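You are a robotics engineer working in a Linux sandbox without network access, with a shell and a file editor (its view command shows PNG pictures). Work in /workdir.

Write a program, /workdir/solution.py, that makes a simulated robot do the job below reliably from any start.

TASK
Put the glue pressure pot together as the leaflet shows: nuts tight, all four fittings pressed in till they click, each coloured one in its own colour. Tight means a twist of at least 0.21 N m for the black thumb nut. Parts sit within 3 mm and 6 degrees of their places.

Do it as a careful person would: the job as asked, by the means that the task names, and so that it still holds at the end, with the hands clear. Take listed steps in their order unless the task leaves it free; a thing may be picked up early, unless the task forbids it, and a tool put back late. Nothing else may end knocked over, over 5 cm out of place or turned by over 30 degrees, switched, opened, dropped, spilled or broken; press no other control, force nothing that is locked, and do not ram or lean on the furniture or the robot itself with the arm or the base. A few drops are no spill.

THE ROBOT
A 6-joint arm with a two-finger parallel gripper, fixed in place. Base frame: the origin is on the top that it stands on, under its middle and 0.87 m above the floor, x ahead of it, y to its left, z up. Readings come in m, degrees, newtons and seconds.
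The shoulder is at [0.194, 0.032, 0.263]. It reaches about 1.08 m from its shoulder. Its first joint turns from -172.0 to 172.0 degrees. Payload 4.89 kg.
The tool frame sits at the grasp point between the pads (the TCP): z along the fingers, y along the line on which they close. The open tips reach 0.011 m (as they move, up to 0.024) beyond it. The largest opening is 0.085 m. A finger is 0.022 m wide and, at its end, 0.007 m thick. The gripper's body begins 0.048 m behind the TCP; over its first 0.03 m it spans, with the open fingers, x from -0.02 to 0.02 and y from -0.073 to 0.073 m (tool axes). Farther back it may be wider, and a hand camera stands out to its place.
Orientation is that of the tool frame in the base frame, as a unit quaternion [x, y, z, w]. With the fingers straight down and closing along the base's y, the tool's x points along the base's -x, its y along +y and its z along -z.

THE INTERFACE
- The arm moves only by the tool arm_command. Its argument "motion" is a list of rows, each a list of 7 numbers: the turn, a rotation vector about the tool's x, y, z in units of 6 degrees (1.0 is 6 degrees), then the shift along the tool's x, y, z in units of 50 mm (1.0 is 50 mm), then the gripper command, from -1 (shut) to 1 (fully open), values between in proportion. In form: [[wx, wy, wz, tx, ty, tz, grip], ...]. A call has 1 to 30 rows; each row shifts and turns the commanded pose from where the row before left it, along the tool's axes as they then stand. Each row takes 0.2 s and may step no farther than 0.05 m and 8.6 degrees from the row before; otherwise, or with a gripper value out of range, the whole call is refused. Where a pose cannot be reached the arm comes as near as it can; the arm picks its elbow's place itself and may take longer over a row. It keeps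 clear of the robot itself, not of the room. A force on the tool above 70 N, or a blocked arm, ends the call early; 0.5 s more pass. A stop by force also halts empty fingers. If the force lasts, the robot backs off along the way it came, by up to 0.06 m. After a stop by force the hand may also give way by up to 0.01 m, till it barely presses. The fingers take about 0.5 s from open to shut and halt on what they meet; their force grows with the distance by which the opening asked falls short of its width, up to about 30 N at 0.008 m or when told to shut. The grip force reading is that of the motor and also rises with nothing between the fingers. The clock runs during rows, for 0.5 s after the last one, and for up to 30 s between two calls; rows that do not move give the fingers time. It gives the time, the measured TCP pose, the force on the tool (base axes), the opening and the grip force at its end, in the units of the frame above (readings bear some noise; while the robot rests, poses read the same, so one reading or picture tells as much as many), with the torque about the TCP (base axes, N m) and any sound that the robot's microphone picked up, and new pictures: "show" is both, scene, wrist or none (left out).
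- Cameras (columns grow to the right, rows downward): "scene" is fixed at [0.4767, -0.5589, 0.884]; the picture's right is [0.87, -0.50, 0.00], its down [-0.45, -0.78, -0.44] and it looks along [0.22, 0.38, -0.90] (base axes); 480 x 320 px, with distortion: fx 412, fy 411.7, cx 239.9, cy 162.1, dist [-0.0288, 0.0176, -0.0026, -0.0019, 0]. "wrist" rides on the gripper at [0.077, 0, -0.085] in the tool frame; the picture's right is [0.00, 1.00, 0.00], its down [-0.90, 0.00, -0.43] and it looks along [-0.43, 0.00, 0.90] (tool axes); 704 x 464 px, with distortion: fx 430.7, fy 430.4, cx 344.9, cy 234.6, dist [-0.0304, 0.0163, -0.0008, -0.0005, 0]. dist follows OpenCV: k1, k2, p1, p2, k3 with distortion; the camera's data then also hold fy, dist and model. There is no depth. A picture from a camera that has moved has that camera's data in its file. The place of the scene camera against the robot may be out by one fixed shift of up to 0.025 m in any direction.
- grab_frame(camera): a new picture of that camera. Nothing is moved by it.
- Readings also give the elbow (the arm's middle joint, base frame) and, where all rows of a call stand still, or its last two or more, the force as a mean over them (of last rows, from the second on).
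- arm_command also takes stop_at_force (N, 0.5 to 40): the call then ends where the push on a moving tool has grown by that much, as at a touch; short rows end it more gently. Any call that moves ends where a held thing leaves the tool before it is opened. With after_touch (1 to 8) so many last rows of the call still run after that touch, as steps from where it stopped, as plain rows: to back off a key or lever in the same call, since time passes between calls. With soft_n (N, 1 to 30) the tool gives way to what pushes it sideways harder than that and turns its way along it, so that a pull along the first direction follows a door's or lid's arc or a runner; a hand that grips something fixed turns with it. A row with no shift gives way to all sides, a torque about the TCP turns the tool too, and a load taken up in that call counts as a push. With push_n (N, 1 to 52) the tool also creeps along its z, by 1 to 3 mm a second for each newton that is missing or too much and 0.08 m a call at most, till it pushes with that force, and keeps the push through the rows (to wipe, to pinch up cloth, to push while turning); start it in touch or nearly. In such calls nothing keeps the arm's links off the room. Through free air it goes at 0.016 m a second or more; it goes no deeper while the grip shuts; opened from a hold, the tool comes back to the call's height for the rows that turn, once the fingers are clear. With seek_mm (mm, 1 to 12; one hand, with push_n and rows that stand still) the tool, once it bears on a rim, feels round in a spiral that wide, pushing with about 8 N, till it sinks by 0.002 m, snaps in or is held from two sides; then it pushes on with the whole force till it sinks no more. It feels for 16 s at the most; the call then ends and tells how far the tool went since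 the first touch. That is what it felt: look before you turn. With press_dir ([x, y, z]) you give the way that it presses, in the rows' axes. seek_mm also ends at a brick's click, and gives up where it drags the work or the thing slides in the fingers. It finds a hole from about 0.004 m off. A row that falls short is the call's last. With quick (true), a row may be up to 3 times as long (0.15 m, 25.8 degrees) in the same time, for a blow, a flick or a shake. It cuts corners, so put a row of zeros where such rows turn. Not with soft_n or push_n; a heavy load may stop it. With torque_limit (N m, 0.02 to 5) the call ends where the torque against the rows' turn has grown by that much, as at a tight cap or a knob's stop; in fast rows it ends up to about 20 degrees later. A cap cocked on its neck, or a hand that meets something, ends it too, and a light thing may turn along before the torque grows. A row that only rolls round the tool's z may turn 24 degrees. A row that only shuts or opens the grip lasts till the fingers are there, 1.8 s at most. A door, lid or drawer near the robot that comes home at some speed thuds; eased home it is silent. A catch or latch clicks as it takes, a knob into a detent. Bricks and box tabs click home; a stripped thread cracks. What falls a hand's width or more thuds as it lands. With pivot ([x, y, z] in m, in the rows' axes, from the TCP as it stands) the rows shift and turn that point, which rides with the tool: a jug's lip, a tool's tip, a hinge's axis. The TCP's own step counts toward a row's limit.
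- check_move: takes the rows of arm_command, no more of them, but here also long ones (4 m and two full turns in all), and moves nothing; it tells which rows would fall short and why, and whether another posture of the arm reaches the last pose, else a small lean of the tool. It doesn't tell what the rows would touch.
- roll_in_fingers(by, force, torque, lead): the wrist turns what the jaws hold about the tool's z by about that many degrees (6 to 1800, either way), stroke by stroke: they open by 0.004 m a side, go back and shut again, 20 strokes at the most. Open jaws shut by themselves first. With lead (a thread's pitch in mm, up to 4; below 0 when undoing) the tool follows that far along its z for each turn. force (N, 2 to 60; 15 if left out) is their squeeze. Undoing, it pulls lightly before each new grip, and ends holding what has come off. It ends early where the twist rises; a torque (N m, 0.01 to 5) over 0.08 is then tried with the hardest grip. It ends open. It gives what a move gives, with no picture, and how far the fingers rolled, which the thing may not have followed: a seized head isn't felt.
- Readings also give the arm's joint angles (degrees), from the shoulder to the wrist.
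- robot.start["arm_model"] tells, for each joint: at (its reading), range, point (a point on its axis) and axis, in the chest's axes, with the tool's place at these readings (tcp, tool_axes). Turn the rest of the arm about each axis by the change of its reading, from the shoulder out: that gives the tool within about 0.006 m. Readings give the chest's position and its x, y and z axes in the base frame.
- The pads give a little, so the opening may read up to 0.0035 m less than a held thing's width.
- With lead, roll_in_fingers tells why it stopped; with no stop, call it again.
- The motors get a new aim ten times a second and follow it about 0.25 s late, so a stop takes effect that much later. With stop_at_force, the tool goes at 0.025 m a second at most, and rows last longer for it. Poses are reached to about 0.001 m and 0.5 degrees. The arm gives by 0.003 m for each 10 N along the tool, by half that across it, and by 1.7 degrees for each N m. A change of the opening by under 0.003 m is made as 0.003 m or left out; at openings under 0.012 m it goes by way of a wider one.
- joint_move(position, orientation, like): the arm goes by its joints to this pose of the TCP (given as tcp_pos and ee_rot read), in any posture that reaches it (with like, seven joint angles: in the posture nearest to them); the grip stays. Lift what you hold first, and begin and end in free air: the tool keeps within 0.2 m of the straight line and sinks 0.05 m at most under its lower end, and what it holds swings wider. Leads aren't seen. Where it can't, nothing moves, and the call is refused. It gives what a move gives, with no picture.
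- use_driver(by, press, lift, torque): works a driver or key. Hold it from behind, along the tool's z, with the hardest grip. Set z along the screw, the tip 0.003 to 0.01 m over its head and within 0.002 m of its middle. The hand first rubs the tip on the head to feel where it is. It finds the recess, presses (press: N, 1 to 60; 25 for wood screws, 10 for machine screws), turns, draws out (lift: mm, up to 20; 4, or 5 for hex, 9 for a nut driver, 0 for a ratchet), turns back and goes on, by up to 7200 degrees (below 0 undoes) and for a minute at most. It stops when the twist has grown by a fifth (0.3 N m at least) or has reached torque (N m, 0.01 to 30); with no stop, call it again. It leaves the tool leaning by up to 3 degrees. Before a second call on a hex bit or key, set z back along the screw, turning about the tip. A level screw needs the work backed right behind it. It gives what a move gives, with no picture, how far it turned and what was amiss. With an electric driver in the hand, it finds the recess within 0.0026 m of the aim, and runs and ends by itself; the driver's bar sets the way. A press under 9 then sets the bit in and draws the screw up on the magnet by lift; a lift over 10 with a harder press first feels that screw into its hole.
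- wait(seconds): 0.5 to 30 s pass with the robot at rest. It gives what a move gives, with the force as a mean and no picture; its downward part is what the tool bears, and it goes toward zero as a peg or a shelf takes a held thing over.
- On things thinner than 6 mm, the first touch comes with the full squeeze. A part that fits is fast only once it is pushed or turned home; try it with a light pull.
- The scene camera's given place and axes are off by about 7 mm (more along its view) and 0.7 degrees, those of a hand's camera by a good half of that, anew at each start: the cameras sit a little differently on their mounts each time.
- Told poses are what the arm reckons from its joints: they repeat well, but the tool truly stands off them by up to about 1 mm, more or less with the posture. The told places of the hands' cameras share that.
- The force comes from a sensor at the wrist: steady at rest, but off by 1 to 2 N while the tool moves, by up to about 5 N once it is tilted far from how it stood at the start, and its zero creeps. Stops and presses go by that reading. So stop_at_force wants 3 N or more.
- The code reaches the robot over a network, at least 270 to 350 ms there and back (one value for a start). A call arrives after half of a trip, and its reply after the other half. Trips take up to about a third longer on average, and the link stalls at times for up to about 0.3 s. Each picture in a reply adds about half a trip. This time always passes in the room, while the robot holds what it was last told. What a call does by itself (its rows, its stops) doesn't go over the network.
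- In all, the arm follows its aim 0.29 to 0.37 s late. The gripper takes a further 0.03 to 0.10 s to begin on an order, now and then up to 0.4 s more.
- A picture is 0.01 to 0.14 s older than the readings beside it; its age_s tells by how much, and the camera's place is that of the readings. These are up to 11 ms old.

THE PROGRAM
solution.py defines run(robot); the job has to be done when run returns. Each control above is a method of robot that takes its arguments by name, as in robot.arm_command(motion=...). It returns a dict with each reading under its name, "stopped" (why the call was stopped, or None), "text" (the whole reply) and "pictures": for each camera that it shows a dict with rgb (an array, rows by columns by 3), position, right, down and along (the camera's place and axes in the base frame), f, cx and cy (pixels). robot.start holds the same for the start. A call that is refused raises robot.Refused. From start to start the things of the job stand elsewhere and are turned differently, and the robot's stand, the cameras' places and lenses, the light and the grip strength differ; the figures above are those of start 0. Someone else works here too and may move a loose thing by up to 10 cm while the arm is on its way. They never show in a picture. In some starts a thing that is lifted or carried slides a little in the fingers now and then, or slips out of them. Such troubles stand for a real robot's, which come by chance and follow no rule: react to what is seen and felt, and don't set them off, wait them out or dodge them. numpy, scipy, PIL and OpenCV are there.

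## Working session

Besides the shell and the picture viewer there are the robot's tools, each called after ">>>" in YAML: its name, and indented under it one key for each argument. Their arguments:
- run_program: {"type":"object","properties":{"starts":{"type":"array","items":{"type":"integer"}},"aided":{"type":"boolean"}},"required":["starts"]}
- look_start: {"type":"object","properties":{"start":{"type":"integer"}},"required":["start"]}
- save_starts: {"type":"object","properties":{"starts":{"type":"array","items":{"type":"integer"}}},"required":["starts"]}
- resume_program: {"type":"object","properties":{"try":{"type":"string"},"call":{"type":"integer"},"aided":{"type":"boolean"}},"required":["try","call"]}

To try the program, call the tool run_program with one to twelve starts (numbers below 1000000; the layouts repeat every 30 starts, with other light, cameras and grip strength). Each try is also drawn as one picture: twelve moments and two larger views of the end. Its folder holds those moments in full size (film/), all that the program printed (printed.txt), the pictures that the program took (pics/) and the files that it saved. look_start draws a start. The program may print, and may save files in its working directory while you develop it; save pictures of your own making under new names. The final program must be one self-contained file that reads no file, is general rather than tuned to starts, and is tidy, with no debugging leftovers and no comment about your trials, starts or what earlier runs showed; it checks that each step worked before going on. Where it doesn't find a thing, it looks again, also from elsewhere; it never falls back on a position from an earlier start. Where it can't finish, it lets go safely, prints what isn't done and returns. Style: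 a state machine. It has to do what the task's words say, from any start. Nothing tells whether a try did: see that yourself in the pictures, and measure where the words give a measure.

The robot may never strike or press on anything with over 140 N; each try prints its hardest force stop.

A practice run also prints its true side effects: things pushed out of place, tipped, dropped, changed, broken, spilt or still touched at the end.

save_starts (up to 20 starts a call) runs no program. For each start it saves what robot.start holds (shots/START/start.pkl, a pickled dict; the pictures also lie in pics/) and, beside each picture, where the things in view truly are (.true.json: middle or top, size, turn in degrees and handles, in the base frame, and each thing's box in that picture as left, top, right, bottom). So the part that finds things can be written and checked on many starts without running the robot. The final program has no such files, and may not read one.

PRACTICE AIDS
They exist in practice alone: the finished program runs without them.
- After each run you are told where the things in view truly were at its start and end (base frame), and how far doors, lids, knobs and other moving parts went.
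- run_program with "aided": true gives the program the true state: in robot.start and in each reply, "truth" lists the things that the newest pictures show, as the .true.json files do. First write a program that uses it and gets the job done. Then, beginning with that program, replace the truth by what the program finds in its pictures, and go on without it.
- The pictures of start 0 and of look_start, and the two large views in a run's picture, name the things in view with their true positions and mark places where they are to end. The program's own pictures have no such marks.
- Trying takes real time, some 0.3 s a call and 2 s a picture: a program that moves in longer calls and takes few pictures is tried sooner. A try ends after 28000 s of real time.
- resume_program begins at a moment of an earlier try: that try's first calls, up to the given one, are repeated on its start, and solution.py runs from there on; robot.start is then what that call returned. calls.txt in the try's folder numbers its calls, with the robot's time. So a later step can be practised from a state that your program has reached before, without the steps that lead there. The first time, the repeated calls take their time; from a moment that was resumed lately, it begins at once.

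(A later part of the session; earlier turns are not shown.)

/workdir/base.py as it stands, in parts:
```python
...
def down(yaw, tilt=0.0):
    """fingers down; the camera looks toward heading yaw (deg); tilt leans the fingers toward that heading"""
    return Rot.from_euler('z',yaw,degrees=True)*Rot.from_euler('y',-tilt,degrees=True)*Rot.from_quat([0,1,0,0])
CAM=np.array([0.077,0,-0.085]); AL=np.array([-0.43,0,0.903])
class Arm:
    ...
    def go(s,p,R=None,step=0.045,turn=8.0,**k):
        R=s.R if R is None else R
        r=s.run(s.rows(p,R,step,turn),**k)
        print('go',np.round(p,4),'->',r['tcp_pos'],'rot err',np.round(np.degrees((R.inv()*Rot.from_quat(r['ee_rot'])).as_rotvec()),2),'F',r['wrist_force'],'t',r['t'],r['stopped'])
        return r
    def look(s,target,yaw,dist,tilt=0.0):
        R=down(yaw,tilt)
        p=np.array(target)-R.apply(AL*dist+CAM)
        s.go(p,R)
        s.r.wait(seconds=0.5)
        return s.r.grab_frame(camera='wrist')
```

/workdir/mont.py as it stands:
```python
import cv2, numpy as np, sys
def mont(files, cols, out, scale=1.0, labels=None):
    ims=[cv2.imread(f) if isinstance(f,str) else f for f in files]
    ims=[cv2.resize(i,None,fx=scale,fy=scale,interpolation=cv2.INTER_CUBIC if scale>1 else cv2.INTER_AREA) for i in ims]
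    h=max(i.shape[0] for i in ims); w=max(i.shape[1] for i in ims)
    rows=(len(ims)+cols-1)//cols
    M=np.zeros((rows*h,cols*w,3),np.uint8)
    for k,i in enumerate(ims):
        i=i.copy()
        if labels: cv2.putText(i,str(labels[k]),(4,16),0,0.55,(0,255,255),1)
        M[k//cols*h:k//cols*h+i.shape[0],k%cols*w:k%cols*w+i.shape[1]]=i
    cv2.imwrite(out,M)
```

View /workdir/tmp/l0.png

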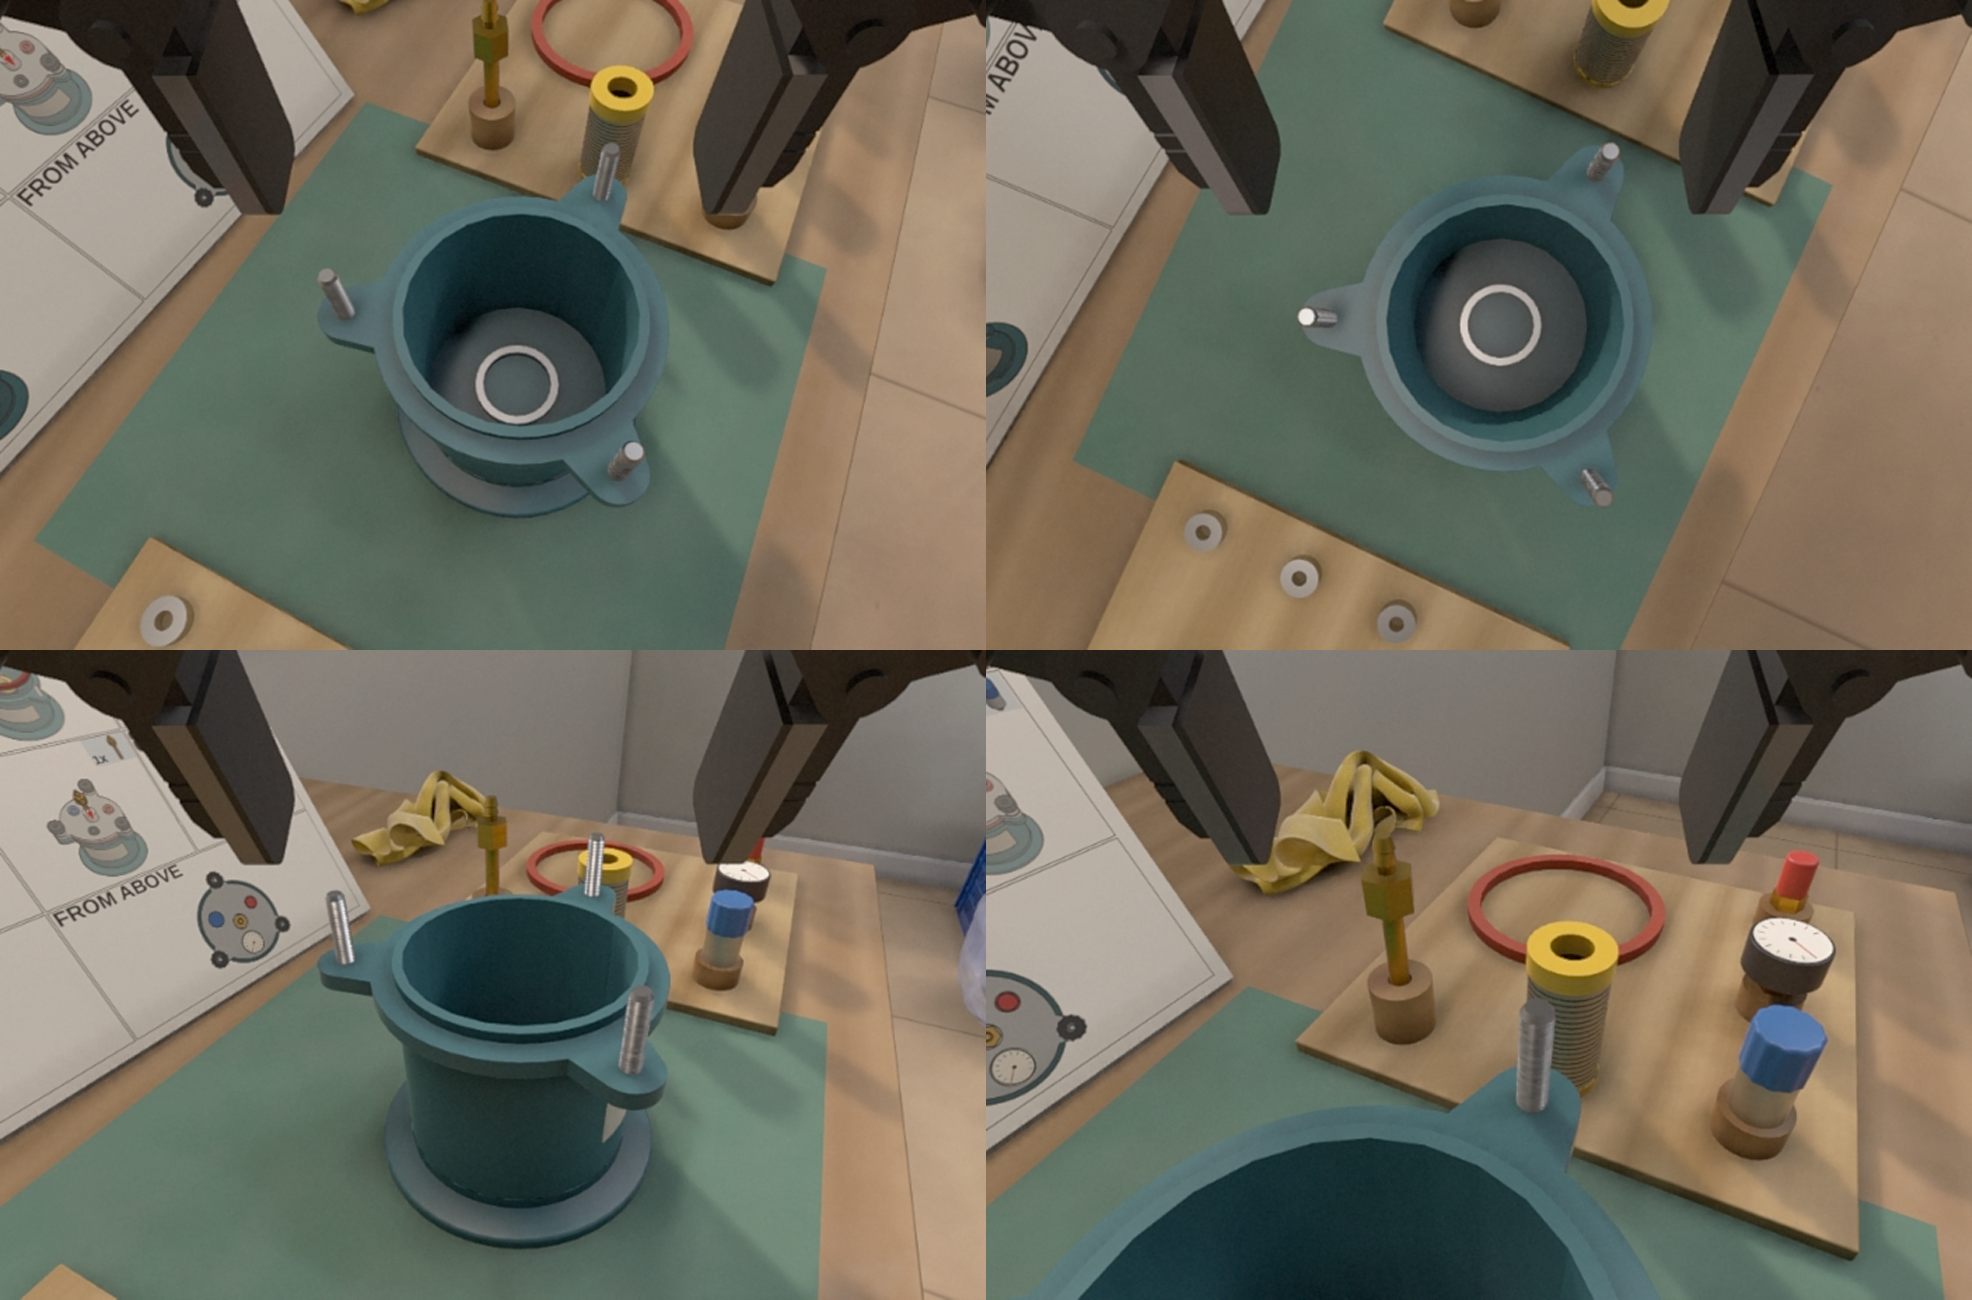

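View /workdir/tmp/l1.png

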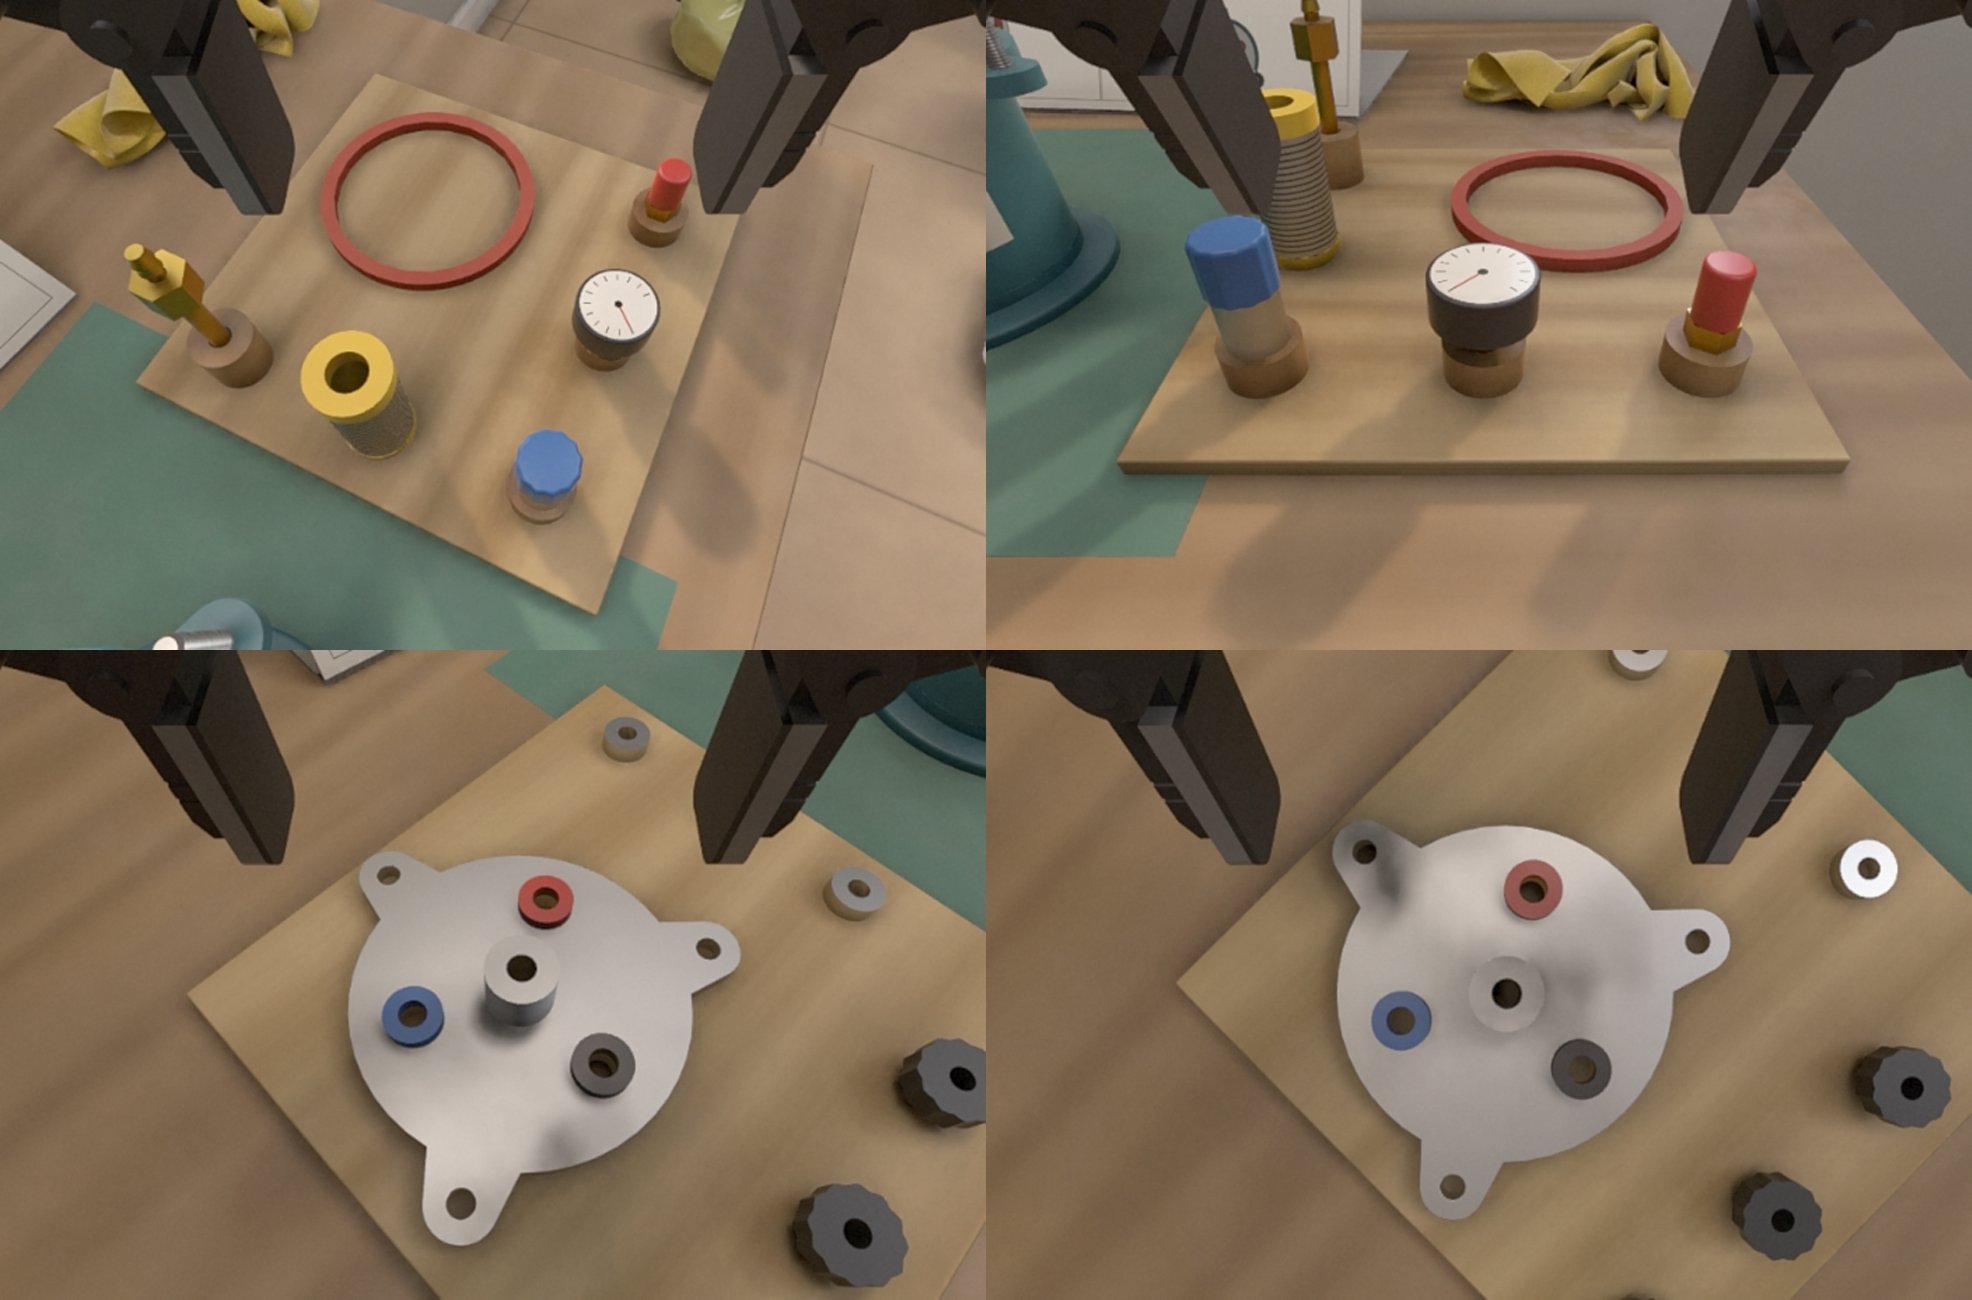

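View /workdir/tmp/l2.png

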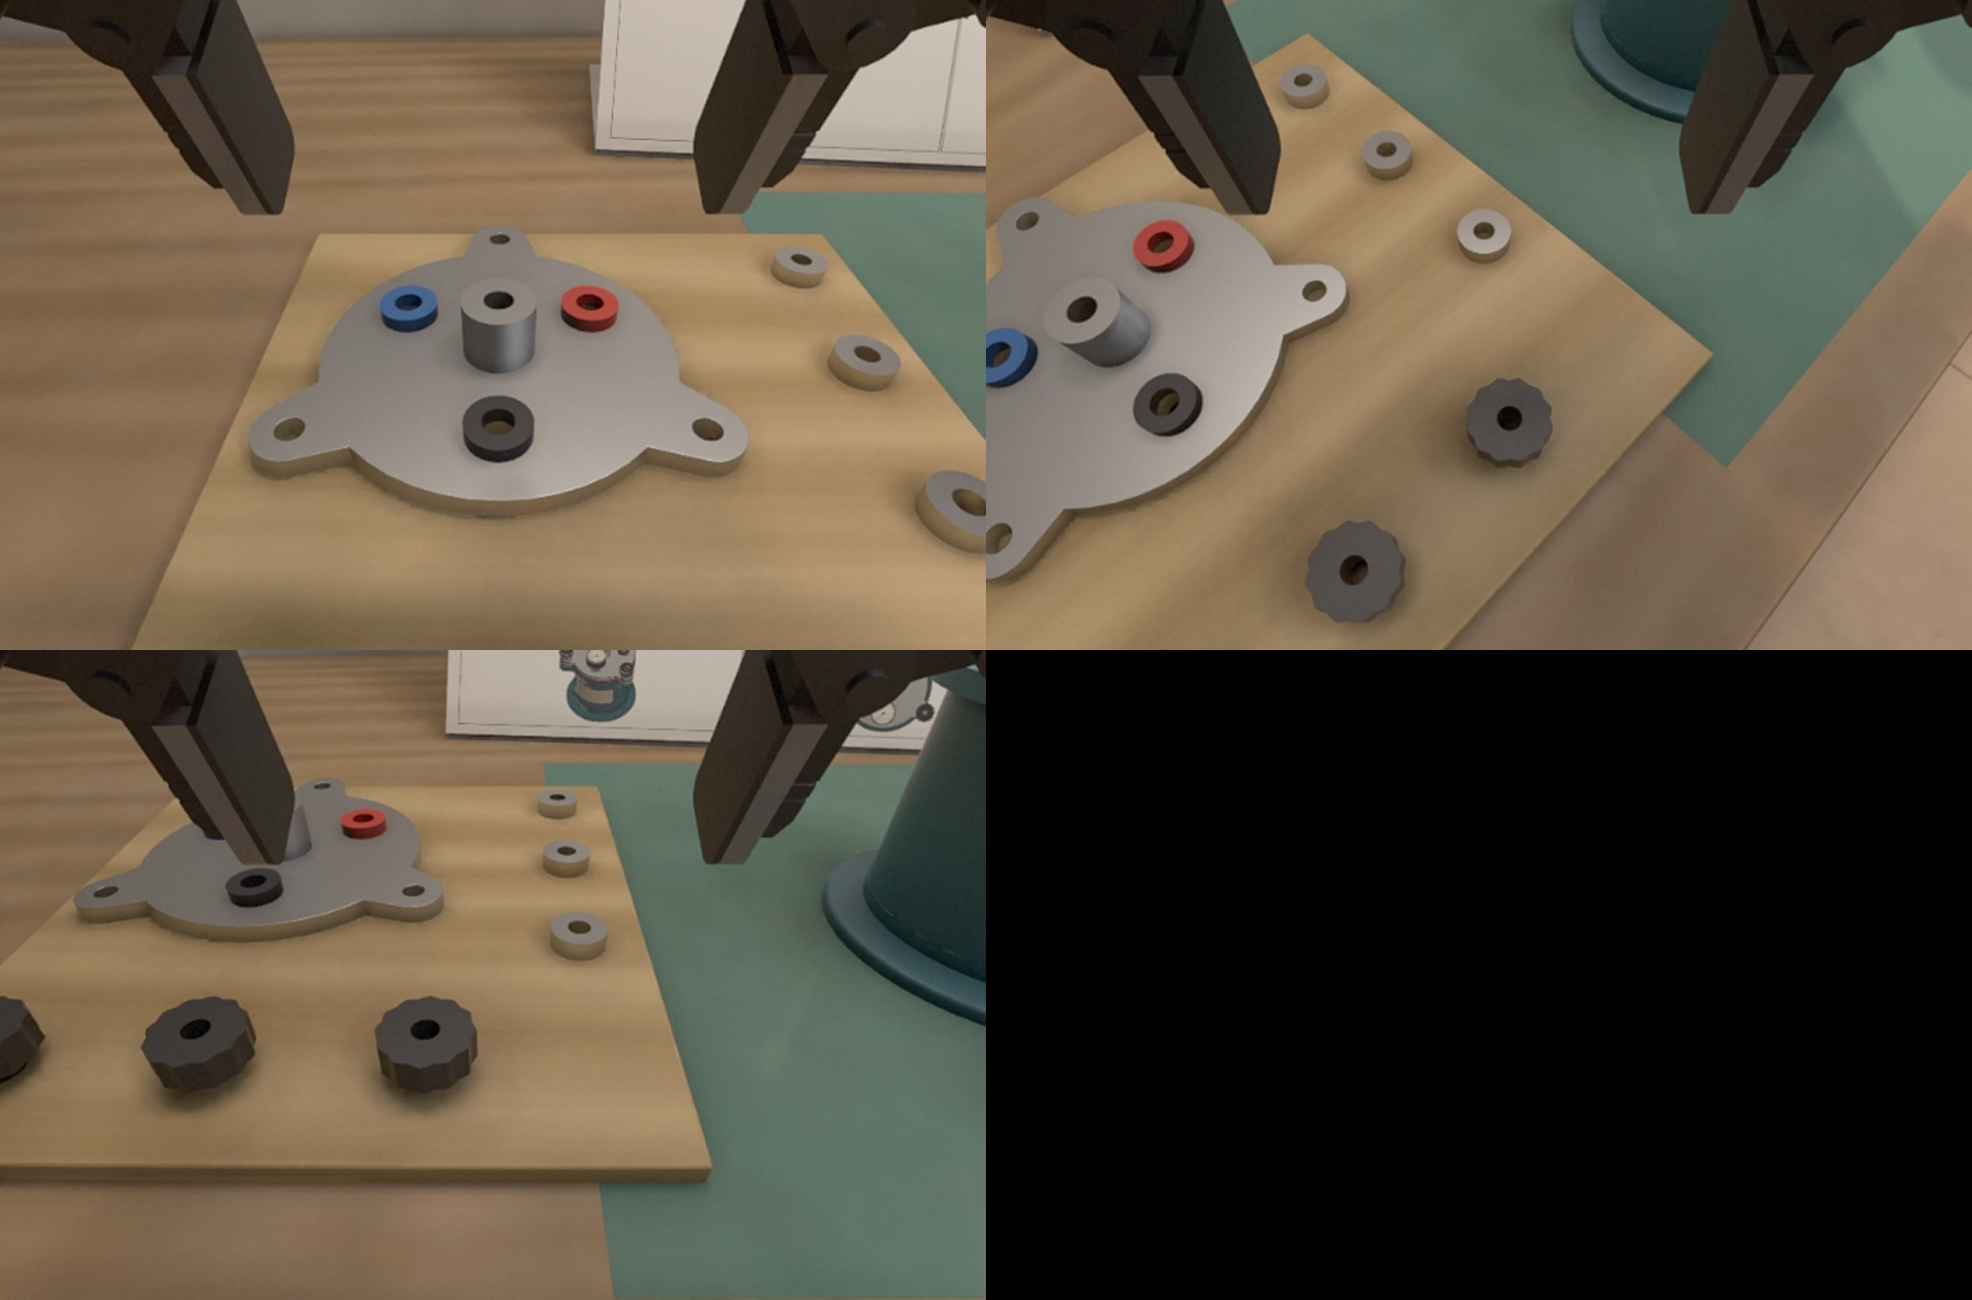

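```bash
cd /workdir; cat > vis.py <<'E'
import json, cv2, numpy as np
from scipy.spatial.transform import Rotation as Rot
from scipy.ndimage import map_coordinates
from scipy.optimize import least_squares
def load(path):
    d=json.load(open(path+'.json')); d['rgb']=cv2.imread(path+'.png')[:,:,::-1].copy(); return d
class View:
    def __init__(s,d,he=np.zeros(6)):
        s.d=d; s.rgb=d['rgb']; s.f=np.array([d['f'],d['fy']]); s.c=np.array([d['cx'],d['cy']]); s.k=np.array(d['dist'],float)
        s.R0=Rot.from_matrix(np.array([d['right'],d['down'],d['along']]).T).as_matrix(); s.p0=np.array(d['position'],float)
        s.img=cv2.GaussianBlur(s.rgb.astype(np.float32),(0,0),0.6)
        s.set(he)
    def set(s,he):
        s.R=s.R0@Rot.from_rotvec(he[3:]).as_matrix(); s.p=s.p0+s.R0@he[:3]
    def proj(s,P):
        q=(np.asarray(P)-s.p)@s.R
        x=q[...,0]/q[...,2]; y=q[...,1]/q[...,2]; r2=x*x+y*y; k1,k2,p1,p2,_=s.k
        g=1+k1*r2+k2*r2*r2
        return np.stack([x*g+2*p1*x*y+p2*(r2+2*x*x), y*g+p1*(r2+2*y*y)+2*p2*x*y],-1)*s.f+s.c
    def ray(s,uv):
        K=np.array([[s.f[0],0,s.c[0]],[0,s.f[1],s.c[1]],[0,0,1]])
        n=cv2.undistortPoints(np.asarray(uv,float).reshape(-1,1,2),K,s.k).reshape(-1,2)
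        return np.c_[n,np.ones(len(n))]@s.R.T
    def hit(s,uv,z):
        r=s.ray(uv); return s.p+r*((z-s.p[2])/r[:,2])[:,None]
    def ortho(s,c,half,res,z):
        g=np.arange(-half,half+res/2,res); X,Y=np.meshgrid(c[0]+g,c[1]-g)
        uv=s.proj(np.stack([X,Y,np.full_like(X,z)],-1)).astype(np.float32)
        return cv2.remap(s.rgb,uv[...,0],uv[...,1],cv2.INTER_CUBIC)
def circ(c,r,a):
    return np.asarray(c)+r*np.stack([np.cos(a),np.sin(a),0*a],-1)
def edges(v,c,r,a,w=3.0):
    P=v.proj(circ(c,r,a)); T=v.proj(circ(c,r,a+1e-3))-P; T/=np.linalg.norm(T,axis=1)[:,None]
    N=np.c_[T[:,1],-T[:,0]]; N*=np.sign(np.sum(N*(v.proj(circ(c,r*1.01,a))-P),1))[:,None]
    t=np.arange(-w-0.5,w+0.6,0.25)
    S=(P[:,None]+N[:,None]*t[None,:,None])
    pr=np.stack([map_coordinates(v.img[...,k],[S[...,1],S[...,0]],order=3,mode='nearest',prefilter=False) for k in range(3)],-1)
    g=np.linalg.norm(pr[:,2:]-pr[:,:-2],axis=-1)*2; tt=t[1:-1]
    i=np.argmax(g,1); ok=(i>0)&(i<len(tt)-1); i=np.clip(i,1,len(tt)-2); k=np.arange(len(a))
    l,m,rr=g[k,i-1],g[k,i],g[k,i+1]
    off=tt[i]+0.25*0.5*(l-rr)/np.minimum(l-2*m+rr,-1e-6)
    H,W=v.rgb.shape[:2]
    ok&=(P[:,0]>4)&(P[:,0]<W-5)&(P[:,1]>4)&(P[:,1]<H-5)&(m>5)
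    return P+N*off[:,None],N,m,ok
def draw(v,circles,sc=3,crop=None,gamma=0.7):
    im=cv2.resize((255*(v.rgb[:,:,::-1]/255.)**gamma).astype('uint8'),None,fx=sc,fy=sc,interpolation=cv2.INTER_CUBIC)
    for c,r in circles:
        P=(v.proj(circ(c,r,np.linspace(0,2*np.pi,int(max(24,r*2500)))))+0.5)*sc-0.5
        for p in P: 
            if np.all(np.abs(p)<1e4): cv2.circle(im,(int(round(p[0])),int(round(p[1]))),1,(0,255,0),-1)
    return im
E
python3 -c "
from vis import *
from mont import mont
V=lambda i: View(load('runs/004_start0/pics/%03d_wrist'%i))
def o(i,c,h,res,z):
    im=V(i).ortho(c,h,res,z)[:,:,::-1]
    im=(255*(im/255.)**0.7).astype('uint8').copy()
    n=im.shape[0]
    for k in range(-9,10):
        p=int(round(n/2+k*0.01/res))
        cv2.line(im,(p,0),(p,10),(0,255,255),1); cv2.line(im,(0,p),(10,p),(0,255,255),1)
    return im
mont([o(54,[0.544,0.029],0.1,0.00025,-0.114),o(28,[0.73,-0.227],0.1,0.00025,-0.02)],2,'tmp/o.png')
"
```

```text
(no output)
```

View /workdir/tmp/o.png

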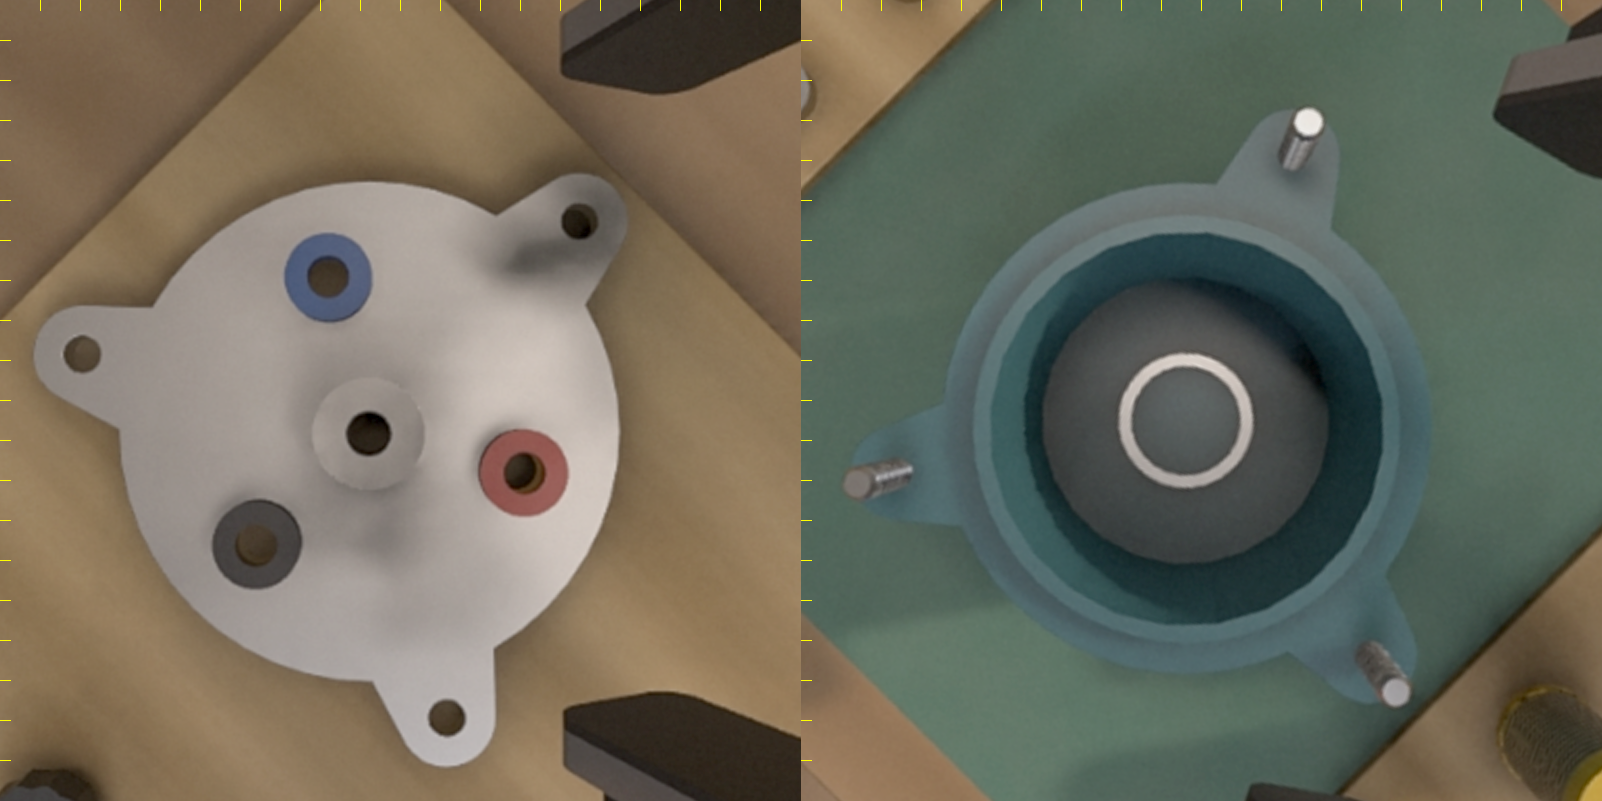

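```bash
cd /workdir; cat > body.py <<'E'
def pose(r):
    return np.round(r['tcp_pos'],5), r['ee_rot']
def run(robot):
    a=Arm(robot)
    a.go([0.55,0,0.15],down(0))
    L=[0.544,0.029,-0.11]
    for yaw,d,t in ((0,0.22,0),(0,0.3,-25),(70,0.22,-25),(70,0.22,0),(140,0.22,0),(-70,0.22,0),(-70,0.2,-25),(-140,0.22,0),(-140,0.3,-10)):
        if yaw==-70 and t==0: a.go(a.p,down(30))
        r=a.look(L,yaw,d,t)
    a.go([0.6,-0.1,0.15],down(-60))
    P=[0.73,-0.227,-0.01]
    for yaw,d,t in ((-140,0.22,0),(-80,0.22,0),(-20,0.22,0),(-20,0.22,-25),(45,0.22,0),(45,0.26,25),(110,0.22,0)):
        r=a.look(P,yaw,d,t)
    a.go([0.8,-0.35,0.15],down(45))
    for P,yaw,d,t in (([0.86,-0.35,-0.07],45,0.28,0),([0.86,-0.47,-0.08],45,0.22,0),([0.86,-0.47,-0.08],-30,0.22,0),([0.98,-0.41,-0.11],-30,0.22,0),([0.98,-0.41,-0.11],-110,0.22,0),([0.88,-0.32,-0.05],-110,0.22,0),([0.88,-0.32,-0.05],-30,0.22,0)):
        a.go([a.p[0],a.p[1],0.1])
        R=down(yaw,t); p=np.array(P)-R.apply(AL*d+CAM)
        a.go([p[0],p[1],0.1],R)
        r=a.look(P,yaw,d,t)
    a.go([a.p[0],a.p[1],0.1])
    a.go([0.7,-0.3,0.1],down(0))
    for i in range(3):
        r=robot.wait(seconds=0.5); print('wait',pose(r),r['t'])
    for d in ([0.0003,0,0],[0.0003,0,0],[0.0003,0,0],[0,0.0003,0],[0,0.0003,0],[0,-0.0003,0],[0,0,0],[0,0,0],[0,0,-0.001],[0,0,-0.01],[0,0,0.01],[0.001,0,0],[-0.001,0,0]):
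        r=a.go(a.p+d); print(r['ee_rot'])
        r=robot.wait(seconds=0.5); print('   wait',pose(r),r['t'])
    a.go([0.62,-0.4,0.05],down(45))
    for g in (0.5,0,-0.3,-0.6,-0.8,-1):
        a.grip=g
        r=a.go(a.p,show='both'); print(r['gripper_width'],r['grasp_force'])
    print(r['text'])
E
cat base.py body.py > solution.py
```

```text
(no output)
```

>>> run_program:
  starts: [0]

```text
start 0: the program ran to its end; ended at 177 s after 125 calls; force stops 0; side effects: none; picture: runs/005_start0/film.png
truly, at the start (base frame, m): pressure pot middle [0.73, -0.227, -0.061], turned -21.0 degrees; glue strainer middle [0.854, -0.348, -0.084], turned -45.0 degrees; lid gasket middle [0.982, -0.411, -0.118], turned -45.0 degrees; pressure pot lid middle [0.544, 0.029, -0.107], turned -45.0 degrees; thick washer middle [0.584, -0.12, -0.118], turned -45.0 degrees; thick washer middle [0.628, -0.076, -0.118], turned -45.0 degrees; thick washer middle [0.672, -0.032, -0.118], turned -45.0 degrees; black thumb nut middle [0.405, -0.033, -0.113], turned -45.0 degrees; black thumb nut middle [0.453, -0.081, -0.113], turned -45.0 degrees; black thumb nut middle [0.501, -0.129, -0.113], turned -45.0 degrees; blue air regulator middle [0.798, -0.411, -0.089], turned -45.0 degrees; black pressure gauge middle [0.858, -0.471, -0.097], turned -45.0 degrees; red safety valve middle [0.918, -0.532, -0.095], turned -45.0 degrees; brass riser pipe middle [0.914, -0.288, -0.068], turned -45.0 degrees
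truly, at the end (base frame, m): pressure pot middle [0.73, -0.227, -0.061], turned -21.0 degrees; glue strainer middle [0.854, -0.348, -0.084], turned -45.0 degrees; lid gasket middle [0.982, -0.411, -0.118], turned -45.0 degrees; pressure pot lid middle [0.544, 0.029, -0.107], turned -45.0 degrees; thick washer middle [0.584, -0.12, -0.118], turned -45.0 degrees; thick washer middle [0.628, -0.076, -0.118], turned -45.0 degrees; thick washer middle [0.672, -0.032, -0.118], turned -45.0 degrees; black thumb nut middle [0.501, -0.129, -0.113], turned -45.0 degrees; blue air regulator middle [0.798, -0.411, -0.089], turned -45.0 degrees; black pressure gauge middle [0.858, -0.471, -0.097], turned -45.0 degrees; red safety valve middle [0.918, -0.532, -0.095], turned -45.0 degrees; brass riser pipe middle [0.914, -0.288, -0.068], turned -45.0 degrees; fittings board middle [0.918, -0.411, -0.111], turned -45.0 degrees
, -0.004, 0.003]) 152.3
go [ 0.7009 -0.2997  0.099 ] -> [0.6487, -0.6449, 0.0979] rot err [  0.48  -0.36 -60.  ] F [0.1, 0.3, -0.1] t 153.5 None
[-0.5, 0.866, -0.004, 0.003]
   wait (array([ 0.6487, -0.6449,  0.098 ]), [-0.5, 0.866, -0.004, 0.003]) 154.9
go [ 0.7009 -0.2997  0.089 ] -> [0.6483, -0.6451, 0.0877] rot err [  0.48  -0.36 -60.  ] F [0.0, -0.4, 0.2] t 156.1 None
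[-0.5, 0.866, -0.004, 0.003]
   wait (array([ 0.6483, -0.645 ,  0.0877]), [-0.5, 0.866, -0.004, 0.003]) 157.4
go [ 0.7009 -0.2997  0.099 ] -> [0.6485, -0.645, 0.0976] rot err [  0.48  -0.36 -60.  ] F [0.1, -0.4, -0.2] t 158.6 None
[-0.5, 0.866, -0.004, 0.003]
   wait (array([ 0.6485, -0.6451,  0.0974]), [-0.5, 0.866, -0.004, 0.003]) 159.9
go [ 0.7019 -0.2997  0.099 ] -> [0.6492, -0.6442, 0.0976] rot err [  0.48  -0.36 -60.  ] F [-0.2, -0.2, -0.6] t 161.1 None
[-0.5, 0.866, -0.004, 0.003]
   wait (array([ 0.6491, -0.6442,  0.0975]), [-0.5, 0.866, -0.004, 0.003]) 162.4
go [ 0.7009 -0.2997  0.099 ] -> [0.6485, -0.6449, 0.0974] rot err [  0.48  -0.36 -60.  ] F [-0.2, -0.1, -0.3] t 163.6 None
[-0.5, 0.866, -0.004, 0.003]
   wait (array([ 0.6485, -0.6449,  0.0975]), [-0.5, 0.866, -0.004, 0.003]) 164.9
go [ 0.62 -0.4   0.05] -> [0.6699, -0.7002, 0.0751] rot err [  0.84   0.1  -35.99] F [-0.5, -0.2, -0.1] t 166.8 None
go [ 0.62 -0.4   0.05] -> [0.6699, -0.7001, 0.0751] rot err [  0.84   0.1  -35.99] F [-0.3, -0.2, 0.1] t 168.2 None
0.064 0.1
go [ 0.62 -0.4   0.05] -> [0.6699, -0.7, 0.0751] rot err [  0.84   0.1  -35.99] F [-0.6, 0.0, 0.0] t 169.9 None
0.042 0.0
go [ 0.62 -0.4   0.05] -> [0.6699, -0.7, 0.0751] rot err [  0.84   0.1  -35.99] F [-0.5, -0.1, 0.2] t 171.6 None
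0.03 0.0
go [ 0.62 -0.4   0.05] -> [0.6699, -0.7, 0.075] rot err [  0.84   0.1  -35.99] F [-0.4, 0.0, 0.1] t 173.3 None
0.0173 0.1
go [ 0.62 -0.4   0.05] -> [0.6699, -0.7, 0.075] rot err [  0.84   0.1  -35.99] F [-0.7, 0.0, 0.0] t 175.0 None
0.0084 0.0
go [ 0.62 -0.4   0.05] -> [0.6699, -0.7, 0.0749] rot err [  0.84   0.1  -35.99] F [-0.2, -0.2, 0.2] t 176.7 None
0.0 24.2
t: 176.7
tcp_pos: [0.6699, -0.7, 0.0749]
ee_rot: [-0.649, 0.76, -0.007, 0.002]
wrist_force: [-0.2, -0.2, 0.2]
mean force: [-0.31, -0.02, 0.08]
wrist_torque: [0.03, -0.03, -0.01]
gripper_width: 0.0
grasp_force: 24.2
joint angles: [-57.3, 84.9, 0.0, 2.9, 88.7, 89.7, -138.3]
elbow: [0.295, -0.352, 0.301]
joints allow a turn about the tool's z of: [310.0, -30.0]
chest position: [0.0, -0.0001, 0.2629]
chest axes: [[1.0, 0.0, 0.0], [0.0, 1.0, 0.0], [0.0, 0.0, 1.0]]
```

```bash
cd /workdir; cut -c1-170 runs/005_start0/printed.txt | head -60; ls runs/005_start0/pics | grep png | tr '\n' ' '
```

```text
go [0.55 0.   0.15] -> [0.55, 0.001, 0.1497] rot err [0.23 0.23 0.  ] F [0.3, -0.4, -0.2] t 2.8 None
go [0.5264 0.029  0.0037] -> [0.5267, 0.0292, 0.0038] rot err [0. 0. 0.] F [0.2, -0.1, -0.3] t 4.6 None
go [0.5754 0.029  0.0805] -> [0.5756, 0.0292, 0.0802] rot err [-0.11 -0.4  -0.02] F [0.6, 0.3, -0.8] t 8.2 None
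go [5.55e-01 5.91e-02 4.00e-04] -> [0.5553, 0.0596, 0.0003] rot err [-0.18 -0.17 -0.02] F [0.0, 0.8, -0.7] t 12.8 None
go [0.538  0.0125 0.0037] -> [0.5384, 0.0125, 0.0043] rot err [ 0.07 -0.09 -0.05] F [0.1, 0.1, -1.1] t 16.4 None
go [0.5575 0.0177 0.0037] -> [0.5574, 0.0177, 0.0033] rot err [-0.29 -0.14 -0.12] F [-0.1, -0.6, -0.5] t 21.0 None
go [0.5575 0.0177 0.0037] -> [0.5574, 0.0178, 0.0031] rot err [-0.08 -0.14 -0.13] F [-0.1, 0.0, -0.1] t 26.6 None
go [0.538  0.0455 0.0037] -> [0.5382, 0.0461, 0.0036] rot err [ 0.03 -0.16  0.21] F [0.3, -0.6, -0.1] t 30.2 None
go [ 0.555  -0.0013 -0.0196] -> [0.5553, -0.0014, -0.0199] rot err [-0.19 -0.17 -0.22] F [0.8, -1.0, 0.1] t 33.8 None
go [0.5575 0.0403 0.0037] -> [0.5575, 0.041, 0.0026] rot err [-0.23  0.28  0.01] F [-0.3, -0.6, -0.6] t 38.6 None
go [0.5585 0.0412 0.0821] -> [0.5586, 0.0415, 0.0819] rot err [-0.15 -0.17 -0.16] F [0.5, -0.6, -0.1] t 41.8 None
go [ 0.6  -0.1   0.15] -> [0.5997, -0.1003, 0.1498] rot err [ 0.2  -0.11  0.  ] F [0.0, 0.1, -0.7] t 46.8 None
go [ 0.7435 -0.2157  0.1037] -> [0.7434, -0.2155, 0.1036] rot err [-0.03 -0.25  0.23] F [0.1, -0.1, -0.1] t 50.0 None
go [ 0.7269 -0.2097  0.1037] -> [0.7271, -0.2091, 0.1039] rot err [-0.24 -0.1  -0.14] F [0.2, 0.2, -0.2] t 54.4 None
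go [ 0.7135 -0.221   0.1037] -> [0.7139, -0.2205, 0.1041] rot err [-0.04 -0.23  0.15] F [-0.4, 0.2, -0.7] t 58.8 None
go [ 0.7601 -0.238   0.1004] -> [0.7599, -0.2367, 0.1003] rot err [ 0.19 -0.06 -0.03] F [0.7, 0.3, -0.3] t 62.4 None
go [ 0.7176 -0.2394  0.1037] -> [0.7178, -0.2387, 0.1045] rot err [0.06 0.15 0.08] F [0.1, -0.1, -0.4] t 67.0 None
go [ 0.6629 -0.2941  0.111 ] -> [0.6638, -0.2936, 0.1114] rot err [ 0.29 -0.14  0.  ] F [0.8, -1.1, -0.2] t 70.7 None
go [ 0.736  -0.2435  0.1037] -> [0.7367, -0.2431, 0.104] rot err [0.07 0.09 0.05] F [-0.3, -0.6, -0.5] t 75.4 None
go [ 0.8  -0.35  0.15] -> [0.7998, -0.3497, 0.1498] rot err [-0.04  0.11 -0.03] F [-0.1, 0.2, -0.6] t 80.0 None
go [ 0.8  -0.35  0.1 ] -> [0.8001, -0.3493, 0.0996] rot err [ 0.06  0.15 -0.13] F [0.1, -0.1, 0.2] t 81.4 None
go [ 0.8293 -0.3807  0.1   ] -> [0.8292, -0.38, 0.1002] rot err [-0.04  0.11 -0.13] F [-0.4, 0.4, -0.3] t 82.5 None
go [ 0.8293 -0.3807  0.0978] -> [0.8291, -0.3802, 0.0982] rot err [ 0.11  0.04 -0.13] F [-0.1, 0.1, 0.0] t 83.7 None
go [ 0.8293 -0.3807  0.1   ] -> [0.83, -0.3804, 0.1002] rot err [ 0.11  0.04 -0.13] F [0.0, -0.1, -0.4] t 86.7 None
go [ 0.8476 -0.4824  0.1   ] -> [0.8476, -0.4823, 0.1001] rot err [ 0.26 -0.02 -0.03] F [0.4, -0.2, -0.6] t 88.4 None
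go [ 0.8476 -0.4824  0.0337] -> [0.8478, -0.4821, 0.0343] rot err [-0.04  0.11 -0.03] F [0.3, -0.2, 0.5] t 89.8 None
go [ 0.8476 -0.4824  0.1   ] -> [0.8474, -0.4819, 0.1001] rot err [ 0.11  0.04 -0.03] F [0.2, 0.2, -0.8] t 93.1 None
go [ 0.8448 -0.4612  0.1   ] -> [0.8456, -0.4609, 0.1004] rot err [ 0.11 -0.03  0.13] F [-0.3, -0.5, -0.1] t 96.0 None
go [ 0.8448 -0.4612  0.0337] -> [0.8451, -0.4603, 0.0343] rot err [0.14 0.08 0.02] F [-0.1, -0.2, -0.3] t 97.4 None
go [ 0.8448 -0.4612  0.1   ] -> [0.8455, -0.4607, 0.1007] rot err [ 0.11 -0.03  0.02] F [0.2, 0.2, -0.8] t 100.6 None
go [ 0.9648 -0.4012  0.1   ] -> [0.8686, -0.4475, 0.0995] rot err [ 0.13 -0.39  0.02] F [0.1, -0.3, 0.1] t 101.8 None
go [ 0.9648 -0.4012  0.0037] -> [0.8691, -0.4479, 0.0037] rot err [ 0.1  -0.5   0.02] F [0.5, -0.2, 0.0] t 103.3 None
go [ 0.9648 -0.4012  0.1   ] -> [0.8689, -0.4478, 0.1008] rot err [ 0.07 -0.61  0.02] F [0.0, 0.3, -0.4] t 106.7 None
go [ 0.986  -0.3935  0.1   ] -> [0.8722, -0.4444, 0.1002] rot err [ -0.56  -0.25 -60.1 ] F [-0.3, -0.3, -0.5] t 108.3 None
go [ 0.986  -0.3935  0.0037] -> [0.8731, -0.4452, 0.004] rot err [ -0.63  -0.15 -60.2 ] F [-0.1, -0.3, -0.2] t 110.2 None
go [ 0.986  -0.3935  0.1   ] -> [0.8725, -0.4444, 0.1] rot err [ -0.66  -0.31 -60.2 ] F [0.4, -0.6, -0.6] t 113.6 None
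go [ 0.886  -0.3035  0.1   ] -> [0.7435, -0.4865, 0.0992] rot err [ -0.76  -0.38 -60.2 ] F [0.0, -0.1, -0.3] t 115.3 None
go [ 0.886  -0.3035  0.0637] -> [0.7444, -0.4867, 0.0628] rot err [ -0.52  -0.51 -60.2 ] F [0.0, -0.1, 0.3] t 116.5 None
go [ 0.886  -0.3035  0.1   ] -> [0.7438, -0.486, 0.0985] rot err [ -0.62  -0.58 -60.1 ] F [0.2, 0.1, -0.6] t 119.5 None
go [ 0.8648 -0.3112  0.1   ] -> [0.7402, -0.5091, 0.099] rot err [  0.34  -0.59 -60.16] F [-0.2, 0.2, 0.4] t 122.4 None
go [ 0.8648 -0.3112  0.0637] -> [0.7407, -0.5091, 0.0623] rot err [  0.46  -0.62 -60.02] F [0.2, -0.3, 0.0] t 123.6 None
go [ 0.8648 -0.3112  0.1   ] -> [0.7399, -0.5083, 0.0989] rot err [  0.46  -0.62 -60.02] F [0.1, 0.2, -0.3] t 126.6 None
go [ 0.7 -0.3  0.1] -> [0.6478, -0.6459, 0.0982] rot err [  0.36  -0.48 -60.  ] F [0.4, 0.4, -0.1] t 128.4 None
wait (array([ 0.648 , -0.6455,  0.0987]), [-0.5, 0.866, -0.004, 0.003]) 129.7
wait (array([ 0.648 , -0.6455,  0.0988]), [-0.5, 0.866, -0.004, 0.003]) 131.0
wait (array([ 0.648 , -0.6455,  0.0988]), [-0.5, 0.866, -0.004, 0.003]) 132.4
go [ 0.7003 -0.3     0.1   ] -> [0.648, -0.6455, 0.0988] rot err [  0.48  -0.36 -60.  ] F [0.3, 0.4, -0.2] t 133.5 None
[-0.5, 0.866, -0.004, 0.003]
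   wait (array([ 0.648 , -0.6455,  0.0988]), [-0.5, 0.866, -0.004, 0.003]) 134.9
go [ 0.7006 -0.3     0.1   ] -> [0.6485, -0.6449, 0.0991] rot err [  0.48  -0.36 -60.  ] F [0.2, 0.1, -0.3] t 136.0 None
[-0.5, 0.866, -0.004, 0.003]
   wait (array([ 0.6484, -0.6448,  0.099 ]), [-0.5, 0.866, -0.004, 0.003]) 137.4
go [ 0.7009 -0.3     0.1   ] -> [0.6484, -0.6449, 0.099] rot err [  0.48  -0.36 -60.  ] F [0.3, 0.3, -0.5] t 138.5 None
[-0.5, 0.866, -0.004, 0.003]
   wait (array([ 0.6484, -0.6449,  0.099 ]), [-0.5, 0.866, -0.004, 0.003]) 139.9
go [ 0.7009 -0.2997  0.1   ] -> [0.6484, -0.6449, 0.099] rot err [  0.48  -0.36 -60.  ] F [0.2, 0.0, -0.3] t 141.0 None
[-0.5, 0.866, -0.004, 0.003]
   wait (array([ 0.6484, -0.6449,  0.099 ]), [-0.5, 0.866, -0.004, 0.003]) 142.4
go [ 0.7009 -0.2994  0.1   ] -> [0.6484, -0.6448, 0.099] rot err [  0.48  -0.36 -60.  ] F [0.3, 0.2, -0.3] t 143.5 None
[-0.5, 0.866, -0.004, 0.003]
000_scene.png 000_wrist.png 005_wrist.png 008_wrist.png 012_wrist.png 015_wrist.png 019_wrist.png 024_wrist.png 028_wrist.png 032_wrist.png 035_wrist.png 040_wrist.png 044_wrist.png 048_wrist.png 051_wrist.png 055_wrist.png 059_wrist.png 062_wrist.png 070_wrist.png 076_wrist.png 082_wrist.png 088_wrist.png 094_wrist.png 100_wrist.png 106_wrist.png 144_scene.png 144_wrist.png 145_scene.png 145_wrist.png 146_scene.png 146_wrist.png 147_scene.png 147_wrist.png 148_scene.png 148_wrist.png 149_scene.png 149_wrist.png 
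```

```bash
cd /workdir; cut -c1-170 runs/005_start0/printed.txt | sed -n 60,80p; python3 -c "
from mont import *
P='runs/005_start0/pics/%03d_wrist.png'
g=lambda im: (255*(im/255.)**0.7).astype('uint8')
mont([g(cv2.imread(P%i)) for i in (144,145,146,147,148,149)],3,'tmp/l0.png',scale=0.9)
ids=(5,8,12,15,19,24,28,32,35,40,44,48,51,55,59,62,70,76,82,88)
mont([g(cv2.imread(P%i)) for i in ids],4,'tmp/l1.png',scale=0.7,labels=ids)
"
```

```text
[-0.5, 0.866, -0.004, 0.003]
   wait (array([ 0.6484, -0.6449,  0.099 ]), [-0.5, 0.866, -0.004, 0.003]) 144.9
go [ 0.7009 -0.2997  0.1   ] -> [0.6484, -0.6449, 0.099] rot err [  0.48  -0.36 -60.  ] F [0.1, 0.3, -0.3] t 146.0 None
[-0.5, 0.866, -0.004, 0.003]
   wait (array([ 0.6484, -0.6448,  0.099 ]), [-0.5, 0.866, -0.004, 0.003]) 147.3
go [ 0.7009 -0.2997  0.1   ] -> [0.6484, -0.6449, 0.099] rot err [  0.48  -0.36 -60.  ] F [0.3, 0.3, -0.3] t 148.5 None
[-0.5, 0.866, -0.004, 0.003]
   wait (array([ 0.6484, -0.6449,  0.099 ]), [-0.5, 0.866, -0.004, 0.003]) 149.8
go [ 0.7009 -0.2997  0.1   ] -> [0.6484, -0.6449, 0.099] rot err [  0.48  -0.36 -60.  ] F [0.1, 0.4, -0.2] t 151.0 None
[-0.5, 0.866, -0.004, 0.003]
   wait (array([ 0.6484, -0.6449,  0.099 ]), [-0.5, 0.866, -0.004, 0.003]) 152.3
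go [ 0.7009 -0.2997  0.099 ] -> [0.6487, -0.6449, 0.0979] rot err [  0.48  -0.36 -60.  ] F [0.1, 0.3, -0.1] t 153.5 None
[-0.5, 0.866, -0.004, 0.003]
   wait (array([ 0.6487, -0.6449,  0.098 ]), [-0.5, 0.866, -0.004, 0.003]) 154.9
go [ 0.7009 -0.2997  0.089 ] -> [0.6483, -0.6451, 0.0877] rot err [  0.48  -0.36 -60.  ] F [0.0, -0.4, 0.2] t 156.1 None
[-0.5, 0.866, -0.004, 0.003]
   wait (array([ 0.6483, -0.645 ,  0.0877]), [-0.5, 0.866, -0.004, 0.003]) 157.4
go [ 0.7009 -0.2997  0.099 ] -> [0.6485, -0.645, 0.0976] rot err [  0.48  -0.36 -60.  ] F [0.1, -0.4, -0.2] t 158.6 None
[-0.5, 0.866, -0.004, 0.003]
   wait (array([ 0.6485, -0.6451,  0.0974]), [-0.5, 0.866, -0.004, 0.003]) 159.9
go [ 0.7019 -0.2997  0.099 ] -> [0.6492, -0.6442, 0.0976] rot err [  0.48  -0.36 -60.  ] F [-0.2, -0.2, -0.6] t 161.1 None
```

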